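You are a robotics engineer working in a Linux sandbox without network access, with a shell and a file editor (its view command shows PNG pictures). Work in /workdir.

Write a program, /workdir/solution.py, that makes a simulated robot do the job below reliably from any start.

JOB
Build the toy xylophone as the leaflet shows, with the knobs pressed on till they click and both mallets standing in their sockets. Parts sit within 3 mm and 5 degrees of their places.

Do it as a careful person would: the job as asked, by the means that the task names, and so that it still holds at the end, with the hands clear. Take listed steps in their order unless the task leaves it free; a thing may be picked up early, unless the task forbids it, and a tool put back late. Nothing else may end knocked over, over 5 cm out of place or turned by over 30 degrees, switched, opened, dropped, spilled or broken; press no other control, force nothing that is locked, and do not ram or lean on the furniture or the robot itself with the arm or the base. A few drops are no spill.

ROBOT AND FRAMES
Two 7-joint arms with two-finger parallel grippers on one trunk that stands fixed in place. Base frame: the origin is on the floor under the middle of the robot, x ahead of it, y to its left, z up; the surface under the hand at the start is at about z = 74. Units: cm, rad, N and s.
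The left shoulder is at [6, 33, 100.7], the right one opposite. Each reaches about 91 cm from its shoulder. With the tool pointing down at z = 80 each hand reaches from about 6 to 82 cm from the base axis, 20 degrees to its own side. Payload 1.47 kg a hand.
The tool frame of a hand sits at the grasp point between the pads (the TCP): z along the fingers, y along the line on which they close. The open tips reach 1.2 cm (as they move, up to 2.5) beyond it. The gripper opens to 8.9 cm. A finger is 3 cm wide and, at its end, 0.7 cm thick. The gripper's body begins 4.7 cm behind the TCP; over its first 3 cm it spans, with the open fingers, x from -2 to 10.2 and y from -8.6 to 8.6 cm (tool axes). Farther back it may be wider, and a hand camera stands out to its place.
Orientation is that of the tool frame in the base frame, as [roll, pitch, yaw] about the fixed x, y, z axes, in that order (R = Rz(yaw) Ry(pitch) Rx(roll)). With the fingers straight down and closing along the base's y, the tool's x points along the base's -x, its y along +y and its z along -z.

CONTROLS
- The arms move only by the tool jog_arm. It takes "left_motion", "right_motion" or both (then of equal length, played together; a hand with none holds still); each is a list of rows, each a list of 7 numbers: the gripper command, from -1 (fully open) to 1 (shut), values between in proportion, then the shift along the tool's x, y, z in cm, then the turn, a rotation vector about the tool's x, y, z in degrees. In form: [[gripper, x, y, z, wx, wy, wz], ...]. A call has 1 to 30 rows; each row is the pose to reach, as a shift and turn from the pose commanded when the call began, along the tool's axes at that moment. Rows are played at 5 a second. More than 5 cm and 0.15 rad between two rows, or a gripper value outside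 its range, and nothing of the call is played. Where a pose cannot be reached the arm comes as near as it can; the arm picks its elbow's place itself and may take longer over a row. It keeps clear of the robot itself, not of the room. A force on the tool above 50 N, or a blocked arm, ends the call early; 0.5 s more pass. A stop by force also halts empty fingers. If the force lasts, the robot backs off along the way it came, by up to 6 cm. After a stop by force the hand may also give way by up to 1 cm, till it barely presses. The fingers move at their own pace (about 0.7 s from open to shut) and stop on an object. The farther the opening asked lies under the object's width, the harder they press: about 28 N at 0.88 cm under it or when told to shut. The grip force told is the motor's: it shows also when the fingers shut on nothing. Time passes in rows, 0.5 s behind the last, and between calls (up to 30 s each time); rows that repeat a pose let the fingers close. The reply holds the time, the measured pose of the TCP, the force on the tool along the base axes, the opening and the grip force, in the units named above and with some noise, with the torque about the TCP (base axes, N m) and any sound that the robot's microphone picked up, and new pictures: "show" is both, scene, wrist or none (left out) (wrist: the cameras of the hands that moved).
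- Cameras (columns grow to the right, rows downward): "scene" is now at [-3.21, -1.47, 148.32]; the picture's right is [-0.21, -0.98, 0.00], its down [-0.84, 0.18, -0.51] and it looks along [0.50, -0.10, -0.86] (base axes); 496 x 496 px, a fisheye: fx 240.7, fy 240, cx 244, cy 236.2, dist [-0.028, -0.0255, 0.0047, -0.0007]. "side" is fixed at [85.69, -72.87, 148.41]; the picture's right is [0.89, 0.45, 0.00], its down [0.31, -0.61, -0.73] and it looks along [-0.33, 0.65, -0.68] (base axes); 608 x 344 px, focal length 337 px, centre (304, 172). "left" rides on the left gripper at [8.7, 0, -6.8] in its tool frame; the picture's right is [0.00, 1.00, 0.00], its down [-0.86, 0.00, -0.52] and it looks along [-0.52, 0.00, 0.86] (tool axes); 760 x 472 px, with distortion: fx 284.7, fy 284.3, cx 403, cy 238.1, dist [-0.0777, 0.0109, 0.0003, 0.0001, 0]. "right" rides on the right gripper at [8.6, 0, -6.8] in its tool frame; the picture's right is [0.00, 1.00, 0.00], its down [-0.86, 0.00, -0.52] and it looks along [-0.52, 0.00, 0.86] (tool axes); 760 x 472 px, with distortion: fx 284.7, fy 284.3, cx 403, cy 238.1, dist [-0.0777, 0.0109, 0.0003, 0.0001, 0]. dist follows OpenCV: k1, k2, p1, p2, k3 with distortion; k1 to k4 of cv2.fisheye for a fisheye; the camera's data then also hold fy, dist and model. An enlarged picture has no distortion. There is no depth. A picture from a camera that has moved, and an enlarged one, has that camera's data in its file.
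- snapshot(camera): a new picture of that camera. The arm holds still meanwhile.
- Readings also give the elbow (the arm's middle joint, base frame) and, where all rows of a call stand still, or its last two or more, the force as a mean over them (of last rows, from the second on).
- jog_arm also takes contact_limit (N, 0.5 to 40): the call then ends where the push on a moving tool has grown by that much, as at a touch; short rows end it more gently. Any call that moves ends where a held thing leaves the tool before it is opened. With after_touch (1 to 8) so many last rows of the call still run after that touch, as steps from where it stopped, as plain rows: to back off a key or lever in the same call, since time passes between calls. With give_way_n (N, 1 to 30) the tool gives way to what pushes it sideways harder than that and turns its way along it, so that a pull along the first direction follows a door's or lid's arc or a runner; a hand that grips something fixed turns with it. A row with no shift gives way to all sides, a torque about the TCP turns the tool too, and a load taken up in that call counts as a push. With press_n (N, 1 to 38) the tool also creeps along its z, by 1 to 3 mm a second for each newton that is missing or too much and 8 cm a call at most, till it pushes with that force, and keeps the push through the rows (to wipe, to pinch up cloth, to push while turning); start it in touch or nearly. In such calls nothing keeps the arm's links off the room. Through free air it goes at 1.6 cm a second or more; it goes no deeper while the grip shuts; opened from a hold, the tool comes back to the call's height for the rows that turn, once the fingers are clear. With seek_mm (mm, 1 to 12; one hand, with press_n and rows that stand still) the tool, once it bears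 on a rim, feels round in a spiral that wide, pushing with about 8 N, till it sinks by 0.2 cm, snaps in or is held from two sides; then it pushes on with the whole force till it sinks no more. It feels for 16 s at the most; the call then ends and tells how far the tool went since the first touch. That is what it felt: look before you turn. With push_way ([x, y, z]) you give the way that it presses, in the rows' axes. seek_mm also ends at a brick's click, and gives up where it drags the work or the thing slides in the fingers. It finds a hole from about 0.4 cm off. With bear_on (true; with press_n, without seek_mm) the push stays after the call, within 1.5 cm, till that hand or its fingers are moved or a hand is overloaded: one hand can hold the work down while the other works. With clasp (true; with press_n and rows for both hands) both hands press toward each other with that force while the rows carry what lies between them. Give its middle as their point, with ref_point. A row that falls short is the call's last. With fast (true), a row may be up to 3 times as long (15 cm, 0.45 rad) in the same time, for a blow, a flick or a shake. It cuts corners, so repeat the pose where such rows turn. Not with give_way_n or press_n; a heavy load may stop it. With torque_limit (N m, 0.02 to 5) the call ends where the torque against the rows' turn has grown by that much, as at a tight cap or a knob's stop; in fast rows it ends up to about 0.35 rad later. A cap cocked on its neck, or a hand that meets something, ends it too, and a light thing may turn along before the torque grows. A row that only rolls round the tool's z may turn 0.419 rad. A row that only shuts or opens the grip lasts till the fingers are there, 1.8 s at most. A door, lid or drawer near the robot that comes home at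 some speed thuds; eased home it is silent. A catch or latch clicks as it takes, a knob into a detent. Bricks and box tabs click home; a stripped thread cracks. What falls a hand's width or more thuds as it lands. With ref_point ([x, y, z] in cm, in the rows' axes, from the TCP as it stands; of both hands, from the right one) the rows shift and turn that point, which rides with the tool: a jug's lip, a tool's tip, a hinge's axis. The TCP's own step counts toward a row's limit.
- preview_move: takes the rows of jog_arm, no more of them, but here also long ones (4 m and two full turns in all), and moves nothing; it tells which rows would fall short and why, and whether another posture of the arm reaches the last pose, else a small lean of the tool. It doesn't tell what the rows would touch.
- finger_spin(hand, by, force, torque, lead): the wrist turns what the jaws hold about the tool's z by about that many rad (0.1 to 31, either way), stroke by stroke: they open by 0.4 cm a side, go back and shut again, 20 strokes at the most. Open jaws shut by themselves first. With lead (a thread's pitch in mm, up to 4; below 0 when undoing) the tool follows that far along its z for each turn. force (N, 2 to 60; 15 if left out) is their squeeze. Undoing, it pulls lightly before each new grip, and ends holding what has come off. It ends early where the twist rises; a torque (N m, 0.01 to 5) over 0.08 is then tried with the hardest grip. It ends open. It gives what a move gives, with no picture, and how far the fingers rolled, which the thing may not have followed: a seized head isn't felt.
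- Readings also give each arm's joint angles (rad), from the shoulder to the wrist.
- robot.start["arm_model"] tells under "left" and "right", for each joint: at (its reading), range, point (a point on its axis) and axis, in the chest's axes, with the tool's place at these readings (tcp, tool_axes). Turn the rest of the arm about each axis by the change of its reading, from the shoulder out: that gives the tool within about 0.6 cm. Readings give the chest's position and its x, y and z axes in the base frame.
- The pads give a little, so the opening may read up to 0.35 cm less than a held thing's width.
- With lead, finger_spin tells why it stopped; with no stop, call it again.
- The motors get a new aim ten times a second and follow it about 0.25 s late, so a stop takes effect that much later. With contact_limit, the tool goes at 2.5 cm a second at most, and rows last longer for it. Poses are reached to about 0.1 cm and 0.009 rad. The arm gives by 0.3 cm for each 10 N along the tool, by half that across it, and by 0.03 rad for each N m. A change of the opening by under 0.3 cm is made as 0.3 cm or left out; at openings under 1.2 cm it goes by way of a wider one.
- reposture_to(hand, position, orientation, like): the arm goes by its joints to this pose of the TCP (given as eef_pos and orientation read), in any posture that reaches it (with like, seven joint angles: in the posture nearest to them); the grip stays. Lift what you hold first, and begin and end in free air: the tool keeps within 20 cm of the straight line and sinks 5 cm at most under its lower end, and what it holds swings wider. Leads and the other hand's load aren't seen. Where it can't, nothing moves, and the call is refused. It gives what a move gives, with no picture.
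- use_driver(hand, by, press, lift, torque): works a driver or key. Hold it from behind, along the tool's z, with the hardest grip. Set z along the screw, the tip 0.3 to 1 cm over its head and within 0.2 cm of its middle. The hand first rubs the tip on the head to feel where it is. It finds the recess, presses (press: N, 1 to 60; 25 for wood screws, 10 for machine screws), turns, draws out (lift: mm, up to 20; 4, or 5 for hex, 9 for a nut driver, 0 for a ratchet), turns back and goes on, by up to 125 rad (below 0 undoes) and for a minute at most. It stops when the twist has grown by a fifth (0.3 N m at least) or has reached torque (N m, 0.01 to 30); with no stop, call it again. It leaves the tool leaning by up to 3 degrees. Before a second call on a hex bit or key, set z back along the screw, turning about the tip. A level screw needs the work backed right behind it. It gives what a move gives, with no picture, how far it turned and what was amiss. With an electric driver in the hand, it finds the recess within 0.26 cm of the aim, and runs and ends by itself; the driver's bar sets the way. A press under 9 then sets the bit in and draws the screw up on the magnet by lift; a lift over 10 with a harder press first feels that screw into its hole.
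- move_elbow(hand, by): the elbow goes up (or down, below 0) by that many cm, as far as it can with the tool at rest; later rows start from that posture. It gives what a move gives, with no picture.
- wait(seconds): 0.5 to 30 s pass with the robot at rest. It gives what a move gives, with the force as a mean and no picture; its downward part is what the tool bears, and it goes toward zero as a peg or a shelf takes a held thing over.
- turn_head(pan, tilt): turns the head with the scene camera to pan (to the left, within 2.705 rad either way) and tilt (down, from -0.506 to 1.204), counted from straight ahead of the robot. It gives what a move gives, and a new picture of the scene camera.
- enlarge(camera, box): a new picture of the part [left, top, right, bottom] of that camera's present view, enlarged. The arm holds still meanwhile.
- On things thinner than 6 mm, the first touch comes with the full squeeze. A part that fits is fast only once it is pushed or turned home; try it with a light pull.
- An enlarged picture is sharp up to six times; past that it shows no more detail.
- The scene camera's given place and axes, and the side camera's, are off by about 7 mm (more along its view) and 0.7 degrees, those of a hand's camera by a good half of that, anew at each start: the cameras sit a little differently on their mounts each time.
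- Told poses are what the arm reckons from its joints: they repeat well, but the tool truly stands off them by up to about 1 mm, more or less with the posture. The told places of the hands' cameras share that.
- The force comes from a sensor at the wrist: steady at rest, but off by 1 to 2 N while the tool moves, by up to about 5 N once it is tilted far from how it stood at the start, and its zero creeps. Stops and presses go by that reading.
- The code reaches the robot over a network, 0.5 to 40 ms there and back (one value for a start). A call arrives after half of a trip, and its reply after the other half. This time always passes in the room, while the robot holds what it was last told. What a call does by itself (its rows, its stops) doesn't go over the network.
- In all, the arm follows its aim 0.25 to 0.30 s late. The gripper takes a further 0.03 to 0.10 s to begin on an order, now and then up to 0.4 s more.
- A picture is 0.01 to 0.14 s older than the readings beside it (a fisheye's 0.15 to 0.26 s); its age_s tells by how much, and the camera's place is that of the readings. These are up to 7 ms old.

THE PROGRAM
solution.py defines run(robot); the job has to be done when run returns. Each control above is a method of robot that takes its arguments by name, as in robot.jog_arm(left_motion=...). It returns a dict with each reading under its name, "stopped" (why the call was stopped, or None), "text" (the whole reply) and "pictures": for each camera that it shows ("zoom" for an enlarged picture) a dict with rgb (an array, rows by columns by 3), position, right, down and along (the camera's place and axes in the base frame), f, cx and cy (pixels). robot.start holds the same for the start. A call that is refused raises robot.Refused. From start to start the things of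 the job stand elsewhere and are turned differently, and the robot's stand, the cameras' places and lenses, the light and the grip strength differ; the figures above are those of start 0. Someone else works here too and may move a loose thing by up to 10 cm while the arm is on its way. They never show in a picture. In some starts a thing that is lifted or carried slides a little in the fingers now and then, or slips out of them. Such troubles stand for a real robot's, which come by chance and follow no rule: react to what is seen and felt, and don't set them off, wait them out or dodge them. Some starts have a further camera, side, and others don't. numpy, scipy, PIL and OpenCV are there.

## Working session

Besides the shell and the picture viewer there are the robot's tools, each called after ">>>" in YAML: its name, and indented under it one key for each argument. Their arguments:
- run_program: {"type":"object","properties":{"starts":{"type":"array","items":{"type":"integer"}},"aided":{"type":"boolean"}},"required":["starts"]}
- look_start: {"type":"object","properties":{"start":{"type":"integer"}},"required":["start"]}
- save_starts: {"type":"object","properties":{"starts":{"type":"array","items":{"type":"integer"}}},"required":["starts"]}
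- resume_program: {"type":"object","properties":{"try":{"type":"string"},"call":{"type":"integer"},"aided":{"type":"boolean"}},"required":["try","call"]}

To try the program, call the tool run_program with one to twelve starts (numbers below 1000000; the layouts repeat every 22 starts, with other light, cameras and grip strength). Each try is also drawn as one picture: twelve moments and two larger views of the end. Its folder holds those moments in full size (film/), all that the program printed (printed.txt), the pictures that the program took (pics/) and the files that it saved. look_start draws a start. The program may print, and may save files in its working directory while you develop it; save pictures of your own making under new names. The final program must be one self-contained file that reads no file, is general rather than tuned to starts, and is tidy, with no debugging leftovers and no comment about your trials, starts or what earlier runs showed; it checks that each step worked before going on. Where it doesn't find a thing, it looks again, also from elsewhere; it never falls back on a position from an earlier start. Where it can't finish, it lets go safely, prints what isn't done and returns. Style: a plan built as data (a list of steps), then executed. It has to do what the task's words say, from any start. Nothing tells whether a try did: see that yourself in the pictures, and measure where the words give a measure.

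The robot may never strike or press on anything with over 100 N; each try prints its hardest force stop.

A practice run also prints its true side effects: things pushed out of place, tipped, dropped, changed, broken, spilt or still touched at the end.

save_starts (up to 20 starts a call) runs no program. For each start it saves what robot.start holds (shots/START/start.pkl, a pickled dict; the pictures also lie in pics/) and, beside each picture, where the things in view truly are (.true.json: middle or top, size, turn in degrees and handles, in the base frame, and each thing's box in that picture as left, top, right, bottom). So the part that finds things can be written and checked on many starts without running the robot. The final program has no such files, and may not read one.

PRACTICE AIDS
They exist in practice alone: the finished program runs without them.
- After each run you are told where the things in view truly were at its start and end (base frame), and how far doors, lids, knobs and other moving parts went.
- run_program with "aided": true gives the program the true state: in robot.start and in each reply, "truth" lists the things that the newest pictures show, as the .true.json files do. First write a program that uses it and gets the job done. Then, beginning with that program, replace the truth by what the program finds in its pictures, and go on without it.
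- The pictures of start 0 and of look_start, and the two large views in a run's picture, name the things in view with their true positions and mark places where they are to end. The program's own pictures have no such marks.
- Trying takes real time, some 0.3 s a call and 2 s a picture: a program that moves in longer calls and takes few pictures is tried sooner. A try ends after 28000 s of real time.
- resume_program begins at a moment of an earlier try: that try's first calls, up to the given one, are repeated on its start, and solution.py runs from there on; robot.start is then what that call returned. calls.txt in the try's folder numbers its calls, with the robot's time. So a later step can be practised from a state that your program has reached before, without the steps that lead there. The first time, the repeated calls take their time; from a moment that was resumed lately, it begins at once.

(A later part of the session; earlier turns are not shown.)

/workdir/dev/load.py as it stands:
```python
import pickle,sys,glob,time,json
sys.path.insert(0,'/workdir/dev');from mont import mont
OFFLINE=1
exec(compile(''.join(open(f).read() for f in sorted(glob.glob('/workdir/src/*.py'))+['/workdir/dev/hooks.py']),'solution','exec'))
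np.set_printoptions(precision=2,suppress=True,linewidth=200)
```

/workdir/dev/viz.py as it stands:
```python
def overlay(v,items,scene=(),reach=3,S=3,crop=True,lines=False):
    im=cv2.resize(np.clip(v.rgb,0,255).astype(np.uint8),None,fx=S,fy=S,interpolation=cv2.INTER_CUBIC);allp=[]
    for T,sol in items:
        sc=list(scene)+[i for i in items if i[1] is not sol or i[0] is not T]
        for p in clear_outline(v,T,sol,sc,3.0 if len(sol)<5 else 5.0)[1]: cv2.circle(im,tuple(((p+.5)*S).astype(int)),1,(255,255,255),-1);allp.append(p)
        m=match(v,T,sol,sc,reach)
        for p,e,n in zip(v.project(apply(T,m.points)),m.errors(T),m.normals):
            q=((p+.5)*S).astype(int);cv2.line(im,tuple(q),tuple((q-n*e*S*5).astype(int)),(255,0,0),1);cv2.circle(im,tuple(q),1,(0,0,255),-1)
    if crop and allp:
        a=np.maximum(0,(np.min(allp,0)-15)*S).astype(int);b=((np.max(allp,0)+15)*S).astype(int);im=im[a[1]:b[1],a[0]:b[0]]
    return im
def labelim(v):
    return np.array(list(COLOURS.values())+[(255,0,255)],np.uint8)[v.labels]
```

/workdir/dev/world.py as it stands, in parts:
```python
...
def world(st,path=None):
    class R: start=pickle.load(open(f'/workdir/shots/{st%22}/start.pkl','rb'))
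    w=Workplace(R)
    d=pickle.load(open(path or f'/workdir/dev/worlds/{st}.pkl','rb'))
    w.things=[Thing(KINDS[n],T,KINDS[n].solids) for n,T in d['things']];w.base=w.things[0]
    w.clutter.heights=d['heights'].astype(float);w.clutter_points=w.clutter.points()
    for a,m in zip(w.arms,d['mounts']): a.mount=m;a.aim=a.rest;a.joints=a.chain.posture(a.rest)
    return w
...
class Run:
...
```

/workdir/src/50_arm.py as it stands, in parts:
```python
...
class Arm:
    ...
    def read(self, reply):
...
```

```bash
cd /workdir; grep -v "stops so far" runs/024_start116/log.txt | sed -n '/c129|/,/c175|/p' | cut -c1-170 | head -30; grep -v "stops so far" runs/024_start122/log.txt | sed -n '/^\[7[5-9][0-9]|/,/^\[9[0-9][0-9]|/p' | cut -c1-170 | head -50; cat > dev/v.py <<'E'
exec(open('/workdir/dev/world.py').read())
a=Run('024_start116');b=Run('024_start122')
ims=[np.array(Image.open(a.files[39]).convert('RGB')),np.array(Image.open(a.files[40]).convert('RGB')),np.array(Image.open(b.files[107]).convert('RGB')),np.array(Image.open(b.files[108]).convert('RGB'))]
Image.fromarray(np.vstack([np.hstack(ims[:2]),np.hstack(ims[2:])])).save('dev/a.png')
E
python3 dev/v.py
```

```text
[275|c129|s38] MOVE yellow bar l c6 p10 o-2 48,30 >53,-2
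[280|c132|s39]  at pick 0.93 [ 0.16  0.24 -0.02  0.   -0.03  0.21] [0.01 0.01] wide 0.93
[286|c135|s39]  gap 2.44 [ 0.2 -0.1  0. ]
[288|c137|s40]  held 0.17 [ 0.    0.06 -0.02  0.   -0.12  1.18] true 
[288|c137|s40] TROUBLE the yellow bar is not in the fingers as it should be
[313|c151|s45]   swing left 1 [ 0.6  -0.16  0.07  2.23 -0.5   0.69  1.  ] [ 49.04   5.   101.77]
[338|c163|s50] stock [] base 0.96 [('yellow bar', array([38.9, 29.1]))]
[338|c163|s50]  leads 0.86@[39. 29. 74.] 0.86@[39. 29. 74.] 0.85@[39. 29. 74.] 0.21@[48. 30. 75.] 0.00@[53. -2. 77.] -0.15@[ 63. -62.  75.] -4.40@[84. -3. 75.] -4.40@[86.
[369|c170|s53]  study [38.84 29.22 74.5 ] merit 0.89 [38.9  29.28 74.5 ] tilt 0.0 yaw 5.98 tidy True 
[369|c170|s53] MOVE yellow bar l c6 p0 o-0 39,29 >53,-2
[379|c173|s54]  at pick 0.88 [-0.01  0.07 -0.03  0.01 -0.05  0.21] [0.02 0.01] wide 0.88
[384|c176|s54]  gap 2.4 [ 0.  -0.1  0. ]
[387|c178|s55]  held 0.82 [ 0.06  0.09 -0.04 -0.01  0.17  0.19] true 
[391|c180|s56]   base 0.91 [-0.09  0.18 -0.01] 0.03
[391|c180|s56]  held 0.82 [ 0.06  0.09 -0.04 -0.01  0.19  0.17] true 
[391|c180|s56]    misfit 0.15 height 4.65
[394|c182|s57]   base 0.91 [ 0.01 -0.01 -0.02] 0.03
[394|c182|s57]  held 0.8 [ 0.07  0.09 -0.04 -0.01  0.15  0.19] true 
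[394|c182|s57]    misfit 0.06 height 2.27
[397|c184|s57]  lower 0.95
[400|c187|s58]   base 0.88 [-0.02 -0.01 -0.02] 0.03
[400|c187|s58]  seated 0.95 0.09 0.04 tilt 0.48 
[404|c188|s58] MOVE green bar l c6 p10 o-0 47,13 >54,-5
[410|c191|s59]  at pick 0.89 [-0.06  0.05 -0.01 -0.   -0.02  0.04] [0.02 0.01] wide 0.89
[415|c194|s59]  gap 2.4 [0.3 0.  0.1]
[417|c196|s60]  held 0.87 [-0.03  0.09 -0.07 -0.   -0.18  0.25] true 
[421|c198|s61]   base 0.91 [0.01 0.   0.02] 0.03
[421|c198|s61]  held 0.9 [-0.06  0.09 -0.11 -0.01 -0.05  0.23] true 
[421|c198|s61]    misfit 0.03 height 4.6
[423|c200|s62]   base 0.88 [ 0.02 -0.02 -0.  ] 0.03
[750|c377|s104]  press [-0.5  0.5 16.5] [52.45 -8.12 83.77]
[751|c378|s104]   ! left  ['heard: snap'] [ 0.9  0.7 21.1]
[751|c378|s104]  press [ 0.8  0.5 20.6] [52.43 -8.09 83.68]
[759|c382|s104] MOVE knob l c3 p0 o0 69,33 >28,1
[766|c385|s105]  at pick 0.89 [ 0.01  0.09 -0.   -0.    0.    0.31] [0.04 0.02] wide 0.89
[771|c388|s105]  gap 1.76 [-0.1 -0.2  0.7]
[774|c390|s106]  held 0.87 [-0.07  0.02 -0.06  0.    0.02  0.  ] true 
[780|c392|s107]   base 0.94 [0.02 0.15 0.01] 0.02
[780|c392|s107]  held 0.8 [-0.08  0.03 -0.07  0.    0.07  0.01] true 
[780|c392|s107]    misfit 0.17 height 4.05
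[782|c394|s108]   base 0.93 [ 0.   -0.02 -0.01] 0.02
[782|c394|s108]  held 0.54 [-0.03  0.01 -0.03 -0.    0.01 -0.  ] true 
[782|c394|s108] TROUBLE the knob is not in the fingers as it should be
[838|c421|s118] stock [] base 0.9 []
[838|c421|s118]  leads 0.84@[69. 33. 75.] 0.83@[69. 33. 75.] 0.04@[ 47. -15.  80.] 0.01@[64. 59. 75.] 0.00@[27.  1. 80.] 0.00@[22. -1. 82.] 0.00@[23. 36. 80.] 0.00@[ 22. 
[874|c431|s122]  study [69.49 33.15 74.85] merit 0.92 [69.44 33.19 74.85] tilt 0.0 yaw 178.08 tidy True 
[874|c431|s122] MOVE knob l c3 p0 o0 69,33 >27,1
[884|c434|s123]  at pick 0.89 [-0.02  0.02 -0.   -0.   -0.    0.07] [0.04 0.02] wide 0.89
[889|c437|s123]  gap 1.76 [-0.1  0.   0.7]
[892|c439|s124]  held 0.87 [-0.05  0.02 -0.05  0.    0.03 -0.  ] true 
[898|c441|s125]   base 0.94 [-0.22  0.06 -0.01] 0.02
[898|c441|s125]  held 0.79 [-0.06  0.03 -0.05  0.    0.05 -0.  ] true 
[898|c441|s125]    misfit 0.22 height 4.03
[901|c443|s126]   base 0.93 [-0.02 -0.01  0.  ] 0.02
```

View /workdir/dev/a.png

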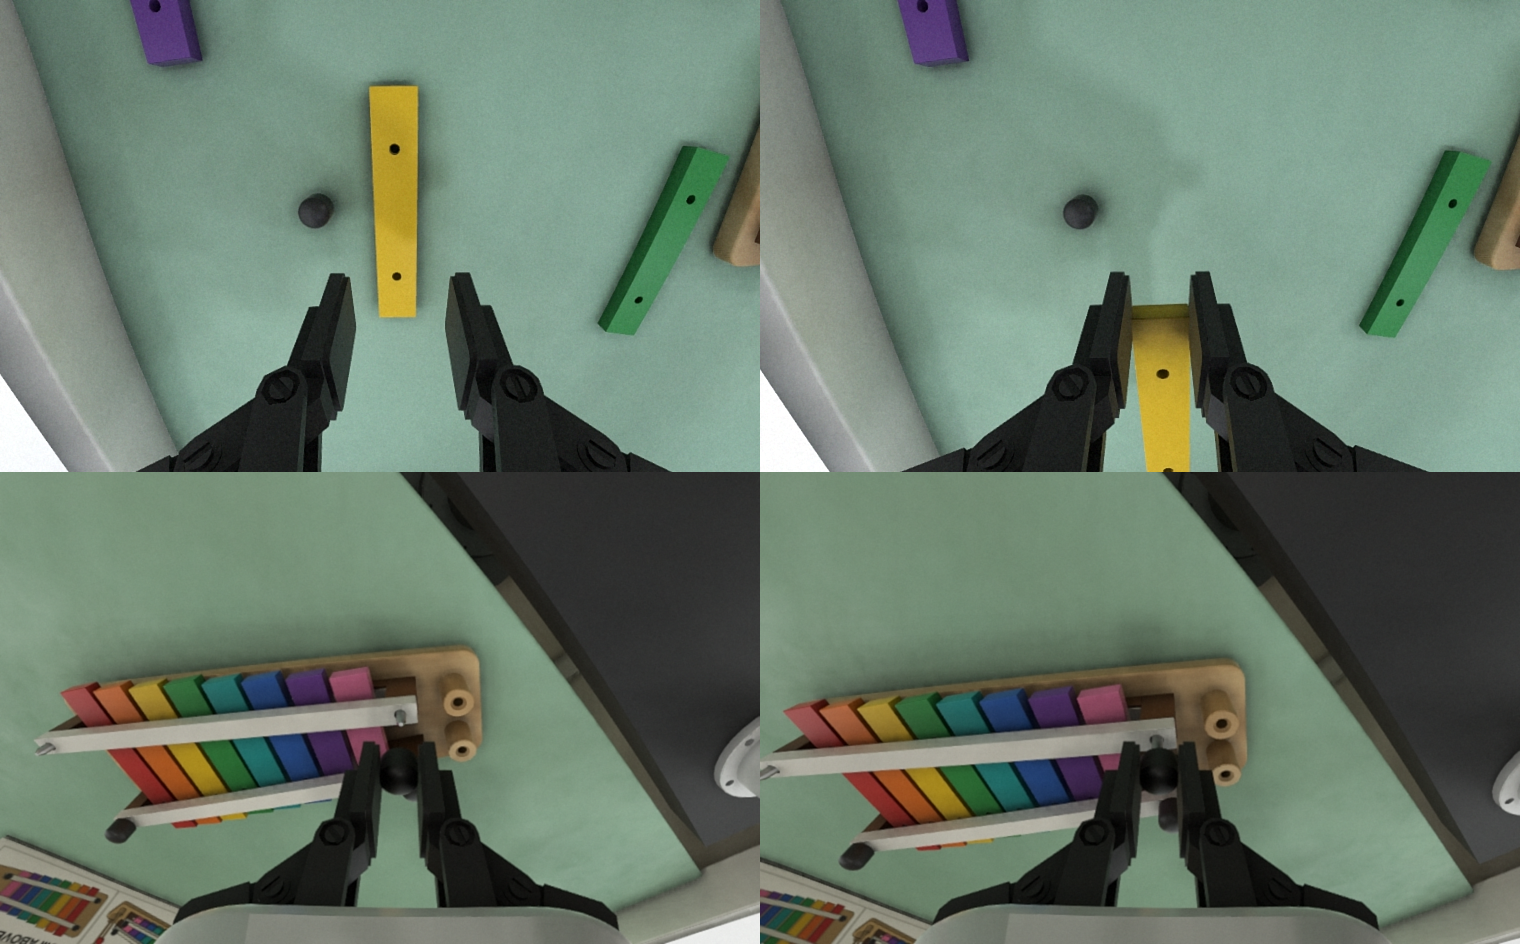

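```bash
cd /workdir; dev/build.sh final; cat src/10_solid.py src/20_kit.py src/30_view.py | grep -v '#dbg$'
```

```text
2078 solution.py
# ---------------------------------------------------------------- solids

class Solid:
    """A convex body of one material. Its outline counts in a fit as much as it is trusted."""

    def __init__(self, material, points, trust=1.0):
        hull = ConvexHull(points)
        self.material, self.points, self.trust = material, np.asarray(points, float), trust
        self.planes = np.unique(hull.equations.round(6), axis=0)
        self.centre = (self.points.min(0) + self.points.max(0)) / 2
        self.radius = norm(self.points - self.centre, 1).max()
        face, corner = np.nonzero(hull.neighbors > np.arange(len(hull.neighbors))[:, None])
        ends = np.stack([hull.simplices[face, (corner + k) % 3] for k in (1, 2)], 1)
        sides = hull.equations[np.stack([face, hull.neighbors[face, corner]], 1)]
        crease = norm(sides[:, 0] - sides[:, 1], 1) > 1e-5
        self.edges, self.sides = self.points[ends[crease]], sides[crease]

    def moved(self, T, trust=1.0):
        return Solid(self.material, apply(T, self.points), trust)

    def outline(self, eye):
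        """The edges that form the outline, as seen from a point."""
        facing = self.sides[..., :3] @ eye + self.sides[..., 3] > 0
        return self.edges[facing[:, 0] != facing[:, 1]]

    def hit(self, eye, rays):
        """How far each unit ray from the eye runs till it enters the body."""
        depth = np.full(len(rays), np.inf)
        to_centre = self.centre - eye
        near = np.nonzero(to_centre @ to_centre - (rays @ to_centre) ** 2 < self.radius ** 2)[0]
        if len(near):
            slope = rays[near] @ self.planes[:, :3].T
            slope[np.abs(slope) < 1e-9] = 1e-9
            t = -(self.planes[:, :3] @ eye + self.planes[:, 3]) / slope
            enter = np.where(slope < 0, t, 0).max(1)
            leave = np.where(slope > 0, t, np.inf).min(1)
            depth[near] = np.where(enter < leave, enter, np.inf)
        return depth

    def distance(self, points):
        """A lower bound for the distance of each point from the body, below 0 inside."""
        return (points @ self.planes[:, :3].T + self.planes[:, 3]).max(-1)

    def skin(self):
        """Points spread over the surface."""
        step = np.clip(self.radius / 20, 0.45, 1.0)
        points = grid(*(np.linspace(a, b, int((b - a) / step) + 2)
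                        for a, b in zip(self.points.min(0), self.points.max(0))))
        outside = points @ self.planes[:, :3].T + self.planes[:, 3]
        nearest, by = outside.argmax(1), outside.max(1)
        onto = points - by[:, None] * self.planes[nearest, :3]
        return onto[np.abs(by) < step / 2]


def box(material, xs, ys, zs):
    return Solid(material, grid(xs, ys, zs))


def ring(x, y, z, radius, sides):
    a = np.arange(sides) * 2 * np.pi / sides
    radius *= 2 / (1 + np.cos(np.pi / sides))
    return np.c_[x + radius * np.cos(a), y + radius * np.sin(a), np.full(sides, z)]


def lathe(material, x, y, profile, sides=20):
    """A turned body round an upright axis; the profile lists (radius, height)."""
    return Solid(material, np.concatenate([ring(x, y, z, r, sides) for r, z in profile]))


def cast(scene, eye, rays):
    """Depth and material of what each ray meets first; a scene lists (pose, solids)."""
    lands = eye[0] + rays[:, 0] * (TABLE_Z - eye[2]) / np.minimum(rays[:, 2], -1e-3)
    material = np.where(lands > TABLE_EDGE, "table", "unknown").astype("U8")
    depth = np.full(len(rays), np.inf)
    for T, solids in scene:
        own_eye, own_rays = apply(inv(T), eye), rays @ T[:3, :3]
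        for solid in solids:
            t = solid.hit(own_eye, own_rays)
            nearer = t < depth
            depth[nearer], material[nearer] = t[nearer], solid.material
    return depth, material


# ---------------------------------------------------------------- the kit and the plan

PLATE_TOP, FELT_TOP, SOCKET_TOP, PIN_TOP = 1.6, 2.9, 4.2, 4.45
BLOCK_TOP, KEEPER_TOP, POST_TOP = 4.5, 5.5, 6.5
POSTS = np.array([(-14.5, 4.347), (11.1, 2.581)])
SOCKET = (14.7, 2.0)
BAR_COLOURS = ("red", "orange", "yellow", "green", "teal", "blue", "purple", "pink")


@dataclass(frozen=True)
class Pinch:
    """How a part that has toppled is gripped and stood up again."""
    places: list        # poses in the part: the pads meet there, closing along y
    width: float
    leans: tuple        # degrees from upright at which it may be let go on the table


@dataclass(eq=False)
class Kind:
    """A sort of thing: its shape, the colours it is found by, and how it is gripped."""
    name: str
    solids: list
    paints: tuple
    count: int = 1
    turns: int = 2              # how many turns about its z leave it as it was
    width: float = 0.0          # between the pads
    grip: tuple = (0.0, 0.0)    # the heights between which the pads lie on it
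    offsets: tuple = (0.0,)     # grip places along it, the best first
    taps: tuple = (0.0,)        # places along it where the fingertips press it home
    pinch: Pinch = None
    proof: float = 0.55         # the share of its outline that has to be seen

    @property
    def round(self):
        return self.turns > 2

    def bulk(self):
        return Solid("load", np.concatenate([solid.points for solid in self.solids]))

    @property
    def bounds(self):
        return np.array([self.bulk.points.min(0), self.bulk.points.max(0)])

    def spine(self, count, inset=0.0):
        """Points along its long axis, from end to end but for the inset."""
        axis = np.eye(3)[2 * self.round]
        half = np.ptp(self.bounds, axis=0) @ axis / 2 - inset
        middle = self.bulk.centre if self.round else self.solids[0].centre
        return middle + np.linspace(-half, half, count)[:, None] * axis

    def alike(self, T):
        """All poses that fill the same space as this one."""
        return [T @ spun(2 * np.pi * k / self.turns) for k in range(self.turns)]

    def foot(self, T):
        """The height of the lowest point."""
        return apply(T, self.bulk.points)[:, 2].min()

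    def tipped(self, angle):
        """The pose in which it touches the floor z = 0, tipped over, with its middle over 0."""
        T = pose(turn=(0, angle, 0) if self.round else (-angle, 0, 0))
        return shifted(T, (*-apply(T, self.bulk.centre)[:2], -self.foot(T)))


@dataclass(eq=False)
class Thing:
    kind: Kind
    pose: np.ndarray
    solids: list
    fetched: bool = False       # it has been laid down at a handier spot

    @property
    def place(self):
        return apply(self.pose, self.kind.bulk.centre)

    @property
    def toppled(self):
        return self.pose[2, 2] < np.cos(45 * DEG)

    @property
    def tidy(self):
        """Whether it stands upright on the table, or in its holder."""
        return self.pose[2, 2] > np.cos(0.5 * DEG) and self.pose[2, 3] < TABLE_Z + 0.6

    def among(self, things):
        """Whether one of these things is of its kind and at its place."""
        return any(other.kind is self.kind and norm(other.place - self.place) < 1 for other in things)

    @property
    def skin(self):
        return apply(self.pose, np.concatenate([solid.skin for solid in self.solids]))


def hole(x, y, z, radius, material="black"):
    return lathe(material, x, y, [(radius, z - 0.01), (radius, z + 0.003)], 14)


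def base_solids():
    corners = [(-15.46, 5.67), (15.46, 3.28)]
    solids = [Solid("wood", np.concatenate([ring(x, s * y, z, 1.2, 32) for x, y in corners
                                            for s in SIDES for z in (0.3, PLATE_TOP)]))]
    post = [(0.3, PLATE_TOP), (0.3, POST_TOP - 0.4), (0.13, POST_TOP)]
    for s in SIDES:
        solids += [lathe("steel", x, s * y, post) for x, y in POSTS]
        solids += [lathe("wood", SOCKET[0], s * SOCKET[1], [(1.0, PLATE_TOP), (1.0, SOCKET_TOP)])]
    return solids


def rail_solids():
    solids = [box("brown", (-11.87, 11.87), (-0.7, 0.7), (0, 1.15)),
              box("white", (-11.87, 11.87), (-0.5, 0.5), (1.15, 1.3))]
    for s in SIDES:
        solids += [box("brown", (s * 11.87, s * 13.84), (-0.7, 0.7), (0, 2.9)),
                   hole(s * 12.83, 0, 2.9, 0.35)]
    pin = [(0.2, 1.3), (0.2, 2.5), (0.08, 2.85)]
    return solids + [lathe("steel", (k - 3.5) * 2.807, 0, pin, 10) for k in range(8)]


def strip_solids(material, length, width, holes_at, hole_radius):
    return ([box(material, (-length / 2, length / 2), (-width / 2, width / 2), (0, 1))]
            + [hole(s * holes_at, 0, 1, hole_radius) for s in SIDES])


def knob_solids():
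    dome = [(0.9 * np.cos(a), 1.08 + 0.62 * np.sin(a)) for a in np.linspace(0, 1.45, 7)]
    return [lathe("black", 0, 0, [(0.9, 0)] + dome)]


def mallet_solids():
    head = [(1.1 * np.cos(a), 13.9 + 1.1 * np.sin(a)) for a in np.linspace(-1.45, 1.45, 11)]
    return [lathe("red", 0, 0, head), lathe("wood", 0, 0, [(0.3, 0), (0.3, 13)], 14)]


def edge_pinch(y, offsets, lean):
    """A strip that stands on its edge is gripped by its faces, and leant over till it falls."""
    return Pinch([pose((x, -y, 0.5), (s * np.pi / 2, 0, 0)) for x in offsets for s in SIDES],
                 1.0, (lean,))


def bar_kind(colour, length):
    return Kind(f"{colour} bar", strip_solids(colour, length, 2.4, 0.276 * length, 0.275),
                (colour,), width=2.4, grip=(0.25, 1.0), offsets=(0, -2, 2, -4, 4),
                pinch=edge_pinch(0.8, (0, -3, 3), 48))


LONG_GRIPS, LONG_TAPS = (4.5, 6, 3, 1.5, 0, 7.5, -2, -4, -6.5, 9), (-9.8, 9.8)
BASE = Kind("base", base_solids(), ("wood",), turns=1, proof=0.45)
RAIL = Kind("rail", rail_solids(), ("brown", "walnut", "white", "grey"), count=2, width=1.4,
            grip=(0.2, 1.15), offsets=LONG_GRIPS, taps=LONG_TAPS,
            pinch=Pinch([upright(s * 12.85, 0, 2.4, np.pi / 2) for s in SIDES], 1.97, (15, 30)))
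BARS = [bar_kind(colour, 15 - 0.7 * k) for k, colour in enumerate(BAR_COLOURS)]
KEEPER = Kind("keeper strip", strip_solids("white", 27.68, 1.4, 12.83, 0.35), ("white", "grey"),
              count=2, width=1.4, grip=(0.2, 1.0), offsets=LONG_GRIPS, taps=LONG_TAPS,
              pinch=edge_pinch(0.7, (0, -5, 5), 46))
KNOB = Kind("knob", knob_solids(), ("black",), count=4, turns=18, width=1.8, grip=(0.35, 1.2),
            pinch=Pinch([upright(0, 0, 0.7), pose((0, 0, 0.85), (np.pi / 2, 0, 0))], 1.8,
                        (0, 15, 30, 90, 105)))
MALLET = Kind("mallet", mallet_solids(), ("red",), count=2, turns=18, width=2.2, grip=(12.6, 15.2),
              pinch=Pinch([upright(0, 0, 13.9)], 2.2, (86.5,)))
HOLDER = Kind("mallet holder", [box("walnut", (-4.5, 4.5), (-2.6, 2.6), (0, 4))],
              ("walnut", "brown"))
LEAFLET = Kind("leaflet", [Solid("white", [(x, s * 21.2, z) for s in SIDES for x, z in
                                           ((0, 0), (17, 29), (19.5, 29), (19.5, 0))])],
               ("white", "grey"))
PARTS = [RAIL, *BARS, KEEPER, KNOB, MALLET]


@dataclass(frozen=True, eq=False)
class Step:
    """Parts of one kind go into these seats, given in the frame of the base."""
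    kind: Kind
    seats: list
    lead: float             # how far above its seat a part meets its posts, pins or socket
    drop: float = 0.0       # how far above its seat it is let go; below 0, only once it stands
    click: bool = False     # it has to be pressed till it clicks


def strip_seats(z):
    (x, y), (dx, dy) = POSTS.mean(0), POSTS[1] - POSTS[0]
    return [upright(x, s * y, z, s * np.arctan2(dy, dx)) for s in SIDES]


LAY_DOWN, DRAW = Step(None, [], 0.0, drop=0.1), Step(None, [], 0.0)
PLAN = [
    Step(RAIL, strip_seats(PLATE_TOP), POST_TOP - PLATE_TOP, drop=0.2),
    *(Step(bar, [upright(-11.5 + 2.8 * k, 0, FELT_TOP, np.pi / 2)], PIN_TOP - FELT_TOP, drop=0.95)
      for k, bar in enumerate(BARS)),
    Step(KEEPER, strip_seats(BLOCK_TOP), POST_TOP - BLOCK_TOP, drop=0.2),
    Step(KNOB, [upright(x, s * y, KEEPER_TOP) for x, y in POSTS for s in SIDES],
         POST_TOP - KEEPER_TOP, drop=0.25, click=True),
    Step(MALLET, [upright(SOCKET[0], s * SOCKET[1], PLATE_TOP) for s in SIDES],
         SOCKET_TOP - PLATE_TOP, drop=-0.3),
]


# ---------------------------------------------------------------- the hand

OPEN = 8.88
CAMERA = pose((8.66, 0, -6.73), (0, -31.1 * DEG, 0)) @ spun(np.pi / 2)
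HAND_BODY = [
    Solid("hand", [*grid((-2.3, 2.6), (-5.1, 5.1), [-4.7]), *grid((-3.5, 3.7), (-5, 5), [-12]),
                   *grid((-3.7, 3.7), (-4.4, 4.4), [-15.5])]),
    box("hand", (-5.7, -3), (-1.9, 1.9), (-12.1, -8.1)),
    lathe("hand", 0, 0, [(4.6, -15), (4.6, -20)], 12),
]
CAMERA_BODY = [
    Solid("hand", [(x, s * 1.4, z) for s in SIDES for x, z in
                   ((7.4, -7.8), (9.9, -6.5), (11.2, -8.7), (8.9, -10), (3.6, -12.9), (3.6, -11.4))]),
]


def tip_of(gap):
    """How far the fingertips reach beyond the TCP."""
    return np.sqrt(5.5 ** 2 - (gap / 2 - 0.9) ** 2) - 3.02


@functools.lru_cache(maxsize=None)
def finger_solids(gap):
    half, tip = gap / 2, tip_of(gap)
    knuckle = np.interp(gap, (0, 2.5, OPEN), (5.3, 6.5, 8.8)), -3.7 - 0.35 * gap
    link = [(half, tip - 4.1), (half + 1.5, tip - 4.1), knuckle, (5, -5 - 0.45 * gap), (1.5, -4.7)]
    solids = []
    for s in SIDES:
        solids += [box("finger", (-1.5, 1.5), (s * half, s * (half + 0.68)), (tip - 4.2, tip)),
                   box("finger", (-1.25, 1.25), (s * (half + 0.6), s * (half + 1.35)),
                       (tip - 4.7, tip - 1.1)),
                   Solid("hand", [(x, s * y, z) for x in (-1.55, 1.55) for y, z in link])]
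    return solids


def hand_solids(gap):
    return finger_solids(round(gap, 1)) + HAND_BODY


# ---------------------------------------------------------------- pictures

COLOURS = {
    "table": (135, 168, 138), "wood": (178, 146, 96), "brown": (72, 50, 38),
    "white": (190, 190, 176), "grey": (122, 126, 112), "black": (36, 39, 37),
    "red": (160, 52, 45), "orange": (203, 115, 55), "yellow": (185, 156, 36),
    "green": (44, 119, 55), "teal": (52, 147, 137), "blue": (52, 88, 150),
    "purple": (94, 61, 122), "pink": (199, 118, 147), "walnut": (98, 74, 53),
}


def hue_space(rgb):
    """Two colour ratios and a damped brightness, so that shade matters little."""
    r, g, b = np.moveaxis(np.log(np.maximum(np.asarray(rgb, np.float32), 0) + 8), -1, 0)
    return np.stack([r - g, b - g, 0.13 * (r + g + b)], -1)


HUES = {name: hue_space(rgb) for name, rgb in COLOURS.items()}


def unlike(hues, wanted):
    """How far hues lie from a material's, allowing for shade and some shine."""
    off = hues - wanted
    light = off[..., 2] - np.clip(off[..., 2], -0.2, 0.06)
    strength = np.hypot(wanted[..., 0], wanted[..., 1])
    paler = -(off[..., 0] * wanted[..., 0] + off[..., 1] * wanted[..., 1]) / strength
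    shine = np.clip(paler, 0, 0.5 * np.maximum(strength - 0.4, 0))
    return np.sqrt(off[..., 0] ** 2 + off[..., 1] ** 2 + 1.5 * light ** 2
                   - shine * (2 * paler - shine) + 1e-6)


class View:
    """A picture of a hand camera; the mount says how that camera differs from its told pose."""

    def __init__(self, picture, gain, mount, gap):
        self.told = pose(picture["position"])
        axes = np.array([picture[k] for k in ("right", "down", "along")]).T
        self.told[:3, :3] = Rotation.from_matrix(axes).as_matrix()
        self.tool = self.told @ inv(CAMERA)
        self.pose = self.told @ mount
        self.focal = np.array([picture["f"], picture.get("fy", picture["f"])])
        self.centre = np.array([picture["cx"], picture["cy"]]) - 0.5
        self.dist = np.array(picture.get("dist", np.zeros(5)), float)
        self.own = [(self.tool, hand_solids(gap))]
        rgb = np.asarray(picture["rgb"], np.float32)
        self.size = np.array(rgb.shape[1::-1])
        self.gain = self.balance(rgb, gain)
        self.rgb = rgb * self.gain

    def balance(self, rgb, gain):
        """The gains that give the table its usual colour, starting from the last ones, if any."""
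        pixels = grid(*(np.arange(0, side, 6) for side in self.size))
        x, y, _ = self.on_plane(pixels, TABLE_Z).T
        bare = self.silhouette(self.own, 6)[tuple(pixels.T[::-1])] == 0
        colours = rgb[tuple(pixels[bare & (x > 24) & (x < 98) & (np.abs(y) < 48)].T[::-1])]
        if gain is None:
            gain = COLOURS["table"] / np.median(colours, 0)
        for width in (0.2, 0.1):
            table = norm(hue_space(colours * gain) - HUES["table"], 1) < width
            if table.sum() > 300:
                gain = COLOURS["table"] / np.median(colours[table], 0)
        return np.float32(gain)

    @property
    def eye(self):
        return self.pose[:3, 3]

    def distorted(self, xy):
        k1, k2, p1, p2, k3 = self.dist
        x, y = xy[..., 0], xy[..., 1]
        r = x * x + y * y
        s = 1 + r * (k1 + r * (k2 + r * k3))
        return np.stack([x * s + 2 * p1 * x * y + p2 * (r + 2 * x * x),
                         y * s + 2 * p2 * x * y + p1 * (r + 2 * y * y)], -1)

    def project(self, points):
        local = apply(inv(self.pose), points)
        xy = np.clip(local[..., :2] / np.maximum(local[..., 2:], 1e-3), -2.5, 2.5)
        return self.distorted(xy) * self.focal + self.centre

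    def rays(self, pixels):
        seen = (np.asarray(pixels, float) - self.centre) / self.focal
        xy = seen.copy()
        for _ in range(8):
            xy += seen - self.distorted(xy)
        return unit(np.concatenate([xy, np.ones_like(xy[..., :1])], -1)) @ self.pose[:3, :3].T

    def on_plane(self, pixels, z):
        rays = self.rays(pixels)
        return self.eye + rays * (z - self.eye[2]) / np.minimum(rays[..., 2:], -1e-3)

    def inside(self, pixels, margin=4):
        return ((pixels > margin) & (pixels < self.size - 1 - margin)).all(-1)

    def sample(self, pixels):
        """The colours at a 2-d array of pixels."""
        return cv2.remap(self.rgb, pixels.astype(np.float32), None, cv2.INTER_LINEAR,
                         borderMode=cv2.BORDER_REPLICATE)

    def read(self, image, points):
        """What an image of the same size holds where these points show; 0 outside."""
        pixels = self.project(points)
        shown = self.inside(pixels) & ((points - self.eye) @ self.pose[:3, 2] > 5)
        column, row = np.moveaxis((pixels * shown[..., None]).round().astype(int), -1, 0)
        return image[row, column] * shown

    def labels(self):
        """For each pixel, the index of the likest material, or -1."""
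        hues = hue_space(cv2.GaussianBlur(self.rgb, (0, 0), 0.7))
        distances = np.array([unlike(hues, hue) for hue in HUES.values()])
        return np.where(distances.min(0) < 0.45, distances.argmin(0), -1).astype(np.int8)

    def mask(self, materials):
        return np.isin(self.labels, [list(HUES).index(m) for m in materials]).astype(np.uint8)

    def silhouette(self, scene, grow):
        """The pixels that the solids of a scene cover, grown by so many pixels."""
        covered = np.zeros(self.size[::-1], np.uint8)
        share = np.linspace(0, 1, 6)[:, None, None]
        for T, solids in scene:
            for solid in solids:
                edges = solid.outline(apply(inv(T), self.eye))
                points = apply(T, share * edges[:, 0] + (1 - share) * edges[:, 1]).reshape(-1, 3)
                points = points[(points - self.eye) @ self.pose[:3, 2] > 1]
                if len(points) > 2:
                    corners = cv2.convexHull(self.project(points).round().astype(np.int32))
                    cv2.fillConvexPoly(covered, corners, 1)
        return cv2.dilate(covered, np.ones((2 * grow + 1,) * 2, np.uint8))
```

```bash
cd /workdir; cat src/35_match.py src/40_find.py | grep -v '#dbg$'
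```

```text
# ---------------------------------------------------------------- fitting outlines

GAMMA = 2.2
SWELL = 0.4     # px
WIDE_SEARCH = (24, 12, 6, 3, 2)


@dataclass
class Matches:
    """Points on the outline of a thing, and where a picture shows that outline."""
    view: View
    points: np.ndarray
    normals: np.ndarray
    pixels: np.ndarray
    clarity: np.ndarray
    trust: np.ndarray
    expected: int

    def errors(self, T):
        return ((self.view.project(apply(T, self.points)) - self.pixels) * self.normals).sum(1)

    def slopes(self, T, frame):
        """How the errors change as the thing shifts and turns in the axes of a frame."""
        errors = self.errors(T)
        by_shift = np.stack([(self.errors(shifted(T, 1e-3 * axis)) - errors) / 1e-3
                             for axis in frame[:3, :3].T], 1)
        return np.c_[by_shift, np.cross(apply(inv(frame) @ T, self.points), by_shift)]


def outline_points(view, T, solids, spacing):
    """Evenly spread points on the outlines, with their directions, materials and trust."""
    eye = apply(inv(T), view.eye)
    points, tangents, owners = [], [], []
    for solid in solids:
        edges = solid.outline(eye)
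        lengths = norm(unit(edges[:, 1] - eye) - unit(edges[:, 0] - eye), 1) * view.focal[0]
        ends = np.cumsum(lengths)
        along = np.arange(spacing / 2, lengths.sum(), spacing)
        k = np.minimum(np.searchsorted(ends, along), len(ends) - 1)
        share = (ends[k] - along) / lengths[k]
        points.append(edges[k, 1] + share[:, None] * (edges[k, 0] - edges[k, 1]))
        tangents.append(unit(edges[k, 1] - edges[k, 0]))
        owners += [solid] * len(k)
    return (np.concatenate(points), np.concatenate(tangents),
            np.array([solid.material for solid in owners], "U8"),
            np.array([solid.trust for solid in owners]))


def clear_outline(view, T, solids, scene, spacing):
    """The outline points that show between two materials, with their outward normals."""
    points, tangents, own, trust = outline_points(view, T, solids, spacing)
    world = apply(T, points)
    pixels = view.project(world)
    step = unit(view.project(apply(T, points + 0.01 * tangents)) - pixels)
    normals = step[:, ::-1] * (1, -1)
    keep = view.inside(pixels) & ((world - view.eye) @ view.pose[:3, 2] > 2)
    points, own, trust, world, pixels, normals = (
        values[keep] for values in (points, own, trust, world, pixels, normals))
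    offsets = np.array([0, -2.6, -0.8, 0.8, 2.6])
    rays = view.rays(pixels + offsets[:, None, None] * normals)
    depth, seen = cast([(T, solids)] + scene + view.own, view.eye, rays.reshape(-1, 3))
    depth, seen = depth.reshape(5, -1), seen.reshape(5, -1)
    flip = seen[3] == own
    other = np.where(flip, seen[2], seen[3])
    keep = ((depth[0] > norm(world - view.eye, 1) - 0.15) & (seen[1] == seen[2])
            & (seen[3] == seen[4]) & ((seen[2] == own) != flip)
            & np.isin(own, list(HUES)) & np.isin(other, list(HUES)))
    normals = np.where(flip[:, None], -normals, normals)
    return [values[keep] for values in (points, pixels, normals, own, other, trust)]


def edge_within(window):
    """Where a run of colours, half a pixel apart, changes, and how clearly.

    The lens blurs light, not pixel values; shade on the inner side is discounted."""
    brightest = np.maximum(window.max((1, 2), keepdims=True), 30)
    light = brightest / GAMMA * (window / brightest) ** GAMMA
    inner, outer = light[:, 1:3].mean(1), light[:, -3:-1].mean(1)
    noise = (2 ** 2 * np.eye(3) + 0.15 ** 2 * inner[:, :, None] * inner[:, None]
             + 0.03 ** 2 * outer[:, :, None] * outer[:, None])
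    axis = np.linalg.solve(noise, (inner - outer)[..., None])[..., 0]
    contrast = np.maximum((axis * (inner - outer)).sum(1), 1e-6)
    share = ((light[:, 3:-3] - outer[:, None]) * axis[:, None]).sum(2) / contrast[:, None]
    return (np.clip(share, -0.1, 1.1) - 0.5).sum(1) / 2, np.sqrt(contrast)


def match(view, T, solids, scene, reach):
    """Looks for the outline of a thing within `reach` pixels of where the pose T puts it."""
    spacing = 3.0 if len(solids) < 5 else 5.0
    points, pixels, normals, own, other, trust = clear_outline(view, T, solids, scene, spacing)
    if not len(points):
        return Matches(view, points, normals, pixels, trust, trust, 0)
    pad = 6
    s = np.arange(-2 * int(reach) - pad, 2 * int(reach) + pad + 1) / 2
    line = pixels[:, None] + s[:, None] * normals[:, None]
    beside = normals[:, None, ::-1] * (1, -1)
    profile = sum(view.sample(line + k * beside) for k in (-1, 0, 1)) / 3
    hues = hue_space(profile)
    from_own, from_other = (unlike(hues, np.array([HUES[m] for m in side])[:, None])
                            for side in (own, other))
    likeness = (from_other + 0.03) / (from_own + from_other + 0.06)
    at = np.arange(pad, len(s) - pad)
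    drop = sum(likeness[:, at - k] - likeness[:, at + k] for k in (1, 2, 3, 4)) / 4
    fitting = np.exp(-(from_own[:, at - 4] / 0.6) ** 2 - (from_other[:, at + 5] / 0.8) ** 2)
    score = drop * fitting * (1 - 0.3 * (s[at] / (reach + 1)) ** 2)
    best = score.argmax(1)
    window = profile[np.arange(len(points))[:, None], at[best][:, None] + np.arange(-pad, pad + 1)]
    offset, contrast = edge_within(window)
    found = s[at[best]] + offset
    good = (score.max(1) > 0.13) & (contrast > 2)
    return Matches(view, points[good], normals[good], (pixels + found[:, None] * normals)[good],
                   np.clip(contrast[good] / 8, 0, 1), trust[good], len(points))


class Estimate:
    """A pose being fitted: a guess, and how far it may be off along and about a frame's axes.

    A seventh unknown is the swell: by how many pixels the whole outline looks too wide."""

    def __init__(self, guess, spread, solids=(), frame=None):
        self.guess, self.spread, self.solids = guess, np.r_[spread, SWELL], solids
        self.frame = guess if frame is None else frame
        self.change = np.zeros(7)
        self.doubt, self.seen, self.expected = self.spread, 0, 0

    @property
    def pose(self):
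        return self.frame @ pose(self.change[:3], self.change[3:6]) @ inv(self.frame) @ self.guess

    @property
    def share(self):
        """The share of its outline that the pictures show where it should be."""
        return self.seen / (self.expected + 4)


def resting(T, solids, spread=(3, 3, 0.06, 0.004, 0.004, 0.3)):
    """The estimate for a thing that may have shifted and turned on its support."""
    return Estimate(T, spread, solids, pose(T[:3, 3]))


def fit(views, estimates, scene, reaches=(12, 6, 3, 2), mount=None):
    """Fits the estimates to the pictures, and with them the camera's mount, if one is given."""
    unknowns = estimates + [mount] * (mount is not None)
    prior = np.concatenate([e.spread for e in unknowns]) ** -2.0
    for reach in reaches:
        found = [(k, match(view, e.pose, e.solids, scene + [
            (o.pose, o.solids) for o in estimates if o is not e], reach))
            for k, e in enumerate(estimates) for view in views]
        for width in np.geomspace(reach, max(reach / 4, 0.7), 4):
            H, g = np.diag(prior), prior * np.concatenate([e.change for e in unknowns])
            for k, matches in found:
                e, T = estimates[k], estimates[k].pose
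                errors = matches.errors(T) + e.change[6]
                J = np.zeros((len(errors), len(unknowns), 7))
                J[:, k, :6], J[:, k, 6] = matches.slopes(T, T @ inv(e.guess) @ e.frame), 1
                if mount:
                    J[:, -1, :6] = -matches.slopes(T, matches.view.pose)
                J = J.reshape(len(errors), len(prior))
                weights = (matches.clarity * matches.trust / (1 + (errors / width) ** 2)
                           / max(width, 1.2)) ** 2
                H, g = H + J.T @ (J * weights[:, None]), g + J.T @ (weights * errors)
            for e, step in zip(unknowns, np.linalg.solve(H, g).reshape(-1, 7)):
                e.change = e.change - step
            for view in views if mount else ():
                view.pose = view.told @ mount.pose
    for k, e in enumerate(estimates):
        own = [matches for j, matches in found if j == k]
        errors = np.concatenate([(m.errors(e.pose) + e.change[6]) * np.sqrt(m.trust) for m in own])
        e.seen = (1 / (1 + (errors / 1.3) ** 4)).sum()
        e.expected = sum(m.expected for m in own)
        e.doubt = np.sqrt(np.diag(np.linalg.inv(H)))[7 * k:7 * k + 6]


# ---------------------------------------------------------------- finding things

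def patches(view, materials, z, hidden):
    """The outlines of the patches of these colours, laid onto a level plane."""
    mask = cv2.morphologyEx(view.mask(materials), cv2.MORPH_CLOSE, np.ones((3, 3), np.uint8))
    mask[view.silhouette(view.own + hidden, 5) > 0] = 0
    for contour in cv2.findContours(mask, cv2.RETR_EXTERNAL, cv2.CHAIN_APPROX_NONE)[0]:
        if len(contour) > 15:
            yield view.on_plane(contour[:, 0], z)[:, :2].clip(-200, 200).astype(np.float32)


def guesses(view, kind, solids, hidden):
    """Rough poses of such things, from patches of the right colour and size."""
    paints = {*kind.paints, *(solid.material for solid in solids[len(kind.solids):])} & set(HUES)
    if kind is LEAFLET:
        for patch in patches(view, paints, TABLE_Z, hidden):
            corners = cv2.approxPolyDP(patch, 0.8, True)[:, 0]
            for a, b in zip(corners, np.roll(corners, 1, 0)):
                if abs(norm(a - b) - 2 * kind.bounds[1, 1]) < 3 and abs(unit(a - b)[0]) < 0.6:
                    yield upright(*(a + b) / 2, TABLE_Z, np.arctan((b - a)[0] / (a - b)[1]))
        return
    mark = kind.solids[0]
    z = TABLE_Z + 0.5 * (kind is MALLET)
    size = (kind.bounds[1] - kind.bounds[0])[:2]
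    for patch in patches(view, paints, z + mark.centre[2], hidden):
        centre, sides, angle = cv2.minAreaRect(patch)
        slant = norm(centre - view.eye[:2]) / (view.eye[2] - z)
        excess = np.sort(sides)[::-1] - size
        if slant < 1.6 and (excess > -0.4 - 0.12 * size).all() and (excess < 1.5 + 3 * slant).all():
            yaw = (angle + 90 * (sides[0] < sides[1])) * DEG
            for turn in (0, np.pi) if kind.turns == 1 else (0,):
                yield upright(*centre, z, yaw + turn)


def clash(thing, others):
    """Whether the middle of a thing lies within another thing."""
    middle = apply(thing.pose, thing.solids[0].centre)
    return any(other.solids[0].distance(apply(inv(other.pose), middle)) < 0.5 for other in others)


def detect(views, kind, solids, others=(), seeds=(), hidden=()):
    """All things of a kind that the pictures show, apart from the other things, the surest first.

    `seeds` are further poses to try, and the scene `hidden` is left out of the search."""
    tries = [(norm(T[:3, 3] - view.eye), view, T) for view in views
             for T in (*guesses(view, kind, solids, list(hidden)), *seeds)]
    others = list(others)
    scene, found = [(thing.pose, thing.solids) for thing in others], []
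    lean = 0.02 if kind is MALLET else 0.006
    for _, view, T in sorted(tries, key=lambda t: t[0]):
        if clash(Thing(kind, T, solids), others + [thing for share, thing in found if share > 0.9]):
            continue
        estimate = resting(T, solids, (3, 3, 0.25, lean, lean, 0.3))
        fit([view], [estimate], scene)
        if estimate.share > kind.proof and estimate.doubt[:2].max() < 0.5:
            mark = solids[0].centre
            seen = view.project(apply(estimate.pose, mark))
            T = upright(*view.on_plane(seen, T[2, 3] + mark[2])[:2], T[2, 3], yaw_of(estimate.pose))
            found.append((estimate.share, Thing(kind, T @ pose(-mark * (1, 1, 0)), solids)))
    things = []
    for share, thing in sorted(found, key=lambda f: -f[0]):
        if not clash(thing, others + things):
            things.append(thing)
    return things


def nearest(views, place):
    return sorted(views, key=lambda view: norm(view.eye - place))[:4]


def suspects(views, kind, scene, xs, ys):
    """Places where the pictures agree on a part's colours that no known thing accounts for."""
    zs = TABLE_Z + np.arange(-1.2, 8 + kind.bounds[1, 2] / 2, 0.8)
    points = grid(xs, ys, zs)
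    shown, painted = np.zeros((2, len(points)))
    for view in views:
        mask, hand = view.mask(kind.paints), view.silhouette(view.own, 6)
        row, column = np.nonzero(mask)
        _, known = cast(scene, view.eye, view.rays(np.c_[column, row]))
        mask[row, column] = ~np.isin(known, kind.paints)
        mask = cv2.morphologyEx(mask, cv2.MORPH_OPEN, np.ones((3, 3), np.uint8))
        shown += view.read(1 - hand, points)
        painted += view.read(cv2.dilate(mask, np.ones((3, 3), np.uint8)) * (1 - hand), points)
    agreed = (painted >= 2) & (painted > 0.7 * shown)
    labels, count = ndimage.label(agreed.reshape(len(xs), len(ys), -1), np.ones((3, 3, 3)))
    blobs = [np.nonzero(labels.ravel() == k + 1)[0] for k in range(count)]
    blobs.sort(key=lambda blob: -painted[blob].sum())
    return [np.average(points[blob], 0, (painted[blob] / shown[blob]) ** 4) for blob in blobs[:12]]


def along(axis, at):
    """A pose with its x along an axis and its y level."""
    return (upright(*at, np.arctan2(axis[1], axis[0]))
            @ pose(turn=(0, -np.arcsin(np.clip(axis[2], -1, 1)), 0)))


def attitudes(views, kind, place):
    """Rough poses of a part that passes through a place, lying any way."""
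    k = np.arange(5000)
    rise = 1 - (2 * k + 1) / len(k)
    axes = np.c_[np.sqrt(1 - rise ** 2)[:, None] * np.c_[np.cos(2.4 * k), np.sin(2.4 * k)], rise]
    spine = kind.spine(25)
    line = place + axes[:, None] * np.arange(-24, 25)[:, None] * norm(spine[1] - spine[0])
    paints = {*kind.paints, *(solid.material for solid in kind.solids if kind.round)}
    votes = sum(view.read(cv2.GaussianBlur(np.float32(view.mask(paints)), (0, 0), 2), line)
                for view in views)
    scores = np.lib.stride_tricks.sliding_window_view(votes, 25, 1).sum(2)
    best, poses = scores.max(), []
    while scores.max() > 0.85 * best and len(poses) < 18:
        k, first = np.unravel_index(scores.argmax(), scores.shape)
        scores[axes @ axes[k] > np.cos(45 * DEG)] = 0
        T = along(axes[k], line[k, first + 12])
        poses += ([T @ pose(turn=(0, np.pi / 2, 0))] if kind.round else
                  [T @ pose(turn=(roll * DEG, 0, 0)) for roll in (0, 45, 90)])
    return [T @ pose(-spine[12]) for T in poses]


def face_up(kind, T):
    """A pose that fills the same space, with a strip's face up, or a round part's y level."""
    if kind.round and abs(T[2, 2]) < 0.9999:
        return along(T[:3, 2], T[:3, 3]) @ pose(turn=(0, np.pi / 2, 0))
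    if T[2, 2] < 0 and kind in (KEEPER, *BARS):
        return T @ pose((0, 0, 1), (np.pi, 0, 0))
    return T


def at_rest(kind, T):
    """The nearest pose in which a part would lie still on a level top."""
    angle = np.arccos(np.clip(T[2, 2], -1, 1))
    angle = min((0, 86.5 * DEG) if kind is MALLET else (0, np.pi / 2, np.pi),
                key=lambda rest: abs(rest - angle))
    middle = apply(T, kind.bulk.centre)
    still = min((upright(*middle[:2], 0, yaw_of(T @ inv(U))) @ U for U in (
        kind.tipped(s * angle) for s in SIDES)), key=lambda U: apart(U, T)[1])
    foot = middle[2] - apply(still, kind.bulk.centre)[2]
    return raised(still, foot if foot > TABLE_Z + 0.7 else TABLE_Z + 0.5 * (
        kind is MALLET and angle == 0))


def buried(kind, T, scene):
    """How deep a part in this pose would reach into the table or into other things."""
    points = apply(T, kind.solids[0].skin)
    return max(TABLE_Z - kind.foot(T), *(-solid.distance(apply(inv(U), points)).min()
                                         for U, solids in scene for solid in solids
                                         if solid.material not in ("steel", "black")))


def locate(views, kind, scene, poses):
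    """The pose of a part that may lie any way, starting from rough poses, and how sure it is."""
    def judged(estimate, reaches, bonus):
        fit(views, [estimate], scene, reaches)
        T = estimate.pose
        whole = sum(match(view, T, kind.solids, [], 1).expected for view in views)
        merit = estimate.seen / (0.6 * estimate.expected + 0.4 * whole + 4)
        return merit + bonus - 2 * max(buried(kind, T, scene) - 0.2, 0), face_up(kind, T)

    fits = [judged(Estimate(T, (1, 1, 1, 0.3, 0.3, 0.3), kind.solids, T @ pose(kind.bulk.centre)),
                   (20, 10, 5, 3, 2), -0.06) for T in poses]
    for T in [at_rest(kind, T) for T in poses[:1] + [T for merit, T in fits if merit > 0.2]]:
        rise = 0.01 if kind.foot(T) < TABLE_Z + 0.6 else 0.3
        fits.append(judged(resting(T, kind.solids, (1, 1, rise, 0.001, 0.001, 0.3)), (6, 3, 2),
                           0.04 * (kind is KEEPER and T[2, 2] > 0.9)))
    return max(fits, key=lambda fitted: fitted[0])


class Clutter:
    """Heights of whatever else stands about: space is free where the table was seen through it."""
    CELL, TALL = 0.5, 70.0
    XS, YS = np.arange(0, 110, CELL), np.arange(-85, 80, CELL)
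    LEVELS = (0, *range(1, 14), *range(14, 32, 2))

    def __init__(self):
        self.cells = grid(self.XS, self.YS)
        self.heights = np.full(len(self.cells), self.TALL)

    def carve(self, view):
        clear = cv2.erode(view.mask(["table"]), np.ones((7, 7), np.uint8))
        clear = cv2.dilate(clear, np.ones((5, 5), np.uint8))
        clear[view.silhouette(view.own, 6) > 0] = 0
        for level in self.LEVELS:
            cells = np.nonzero(self.heights > level)[0]
            points = np.c_[self.cells[cells], np.full(len(cells), TABLE_Z + level)]
            self.heights[cells[view.read(clear, points) > 0]] = level

    def covers(self, place):
        return self.heights[norm(self.cells - place[:2], 1).argmin()] > place[2] - TABLE_Z

    def erase(self, thing):
        """Takes a known thing out of the map."""
        corners = apply(thing.pose, grid(*thing.kind.bounds.T))[:, :2]
        sides = ConvexHull(corners).equations
        self.heights[(self.cells @ sides[:, :2].T + sides[:, 2]).max(1) < 1.5] = 0

    def points(self):
        """Points on the surface of the clutter; beside the robot, walls are taken to run on."""
        heights = self.heights.reshape(len(self.XS), -1).copy()
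        near = np.searchsorted(self.XS, (36, 44))
        heights[:near[0]] = self.TALL * (heights[near[0]:near[1]] == self.TALL).all(0)
        heights = np.minimum(ndimage.grey_opening(heights, 2),
                             np.maximum(ndimage.grey_opening(heights, 9), 14))
        top, foot = heights.ravel(), ndimage.grey_erosion(heights, 3).ravel()
        return np.concatenate([np.c_[self.cells[on], np.full(on.sum(), TABLE_Z + z)]
                               for z in (*np.arange(1, 15, 0.5), *np.arange(15, self.TALL))
                               for on in [(foot <= z) & (z <= top)]])
```

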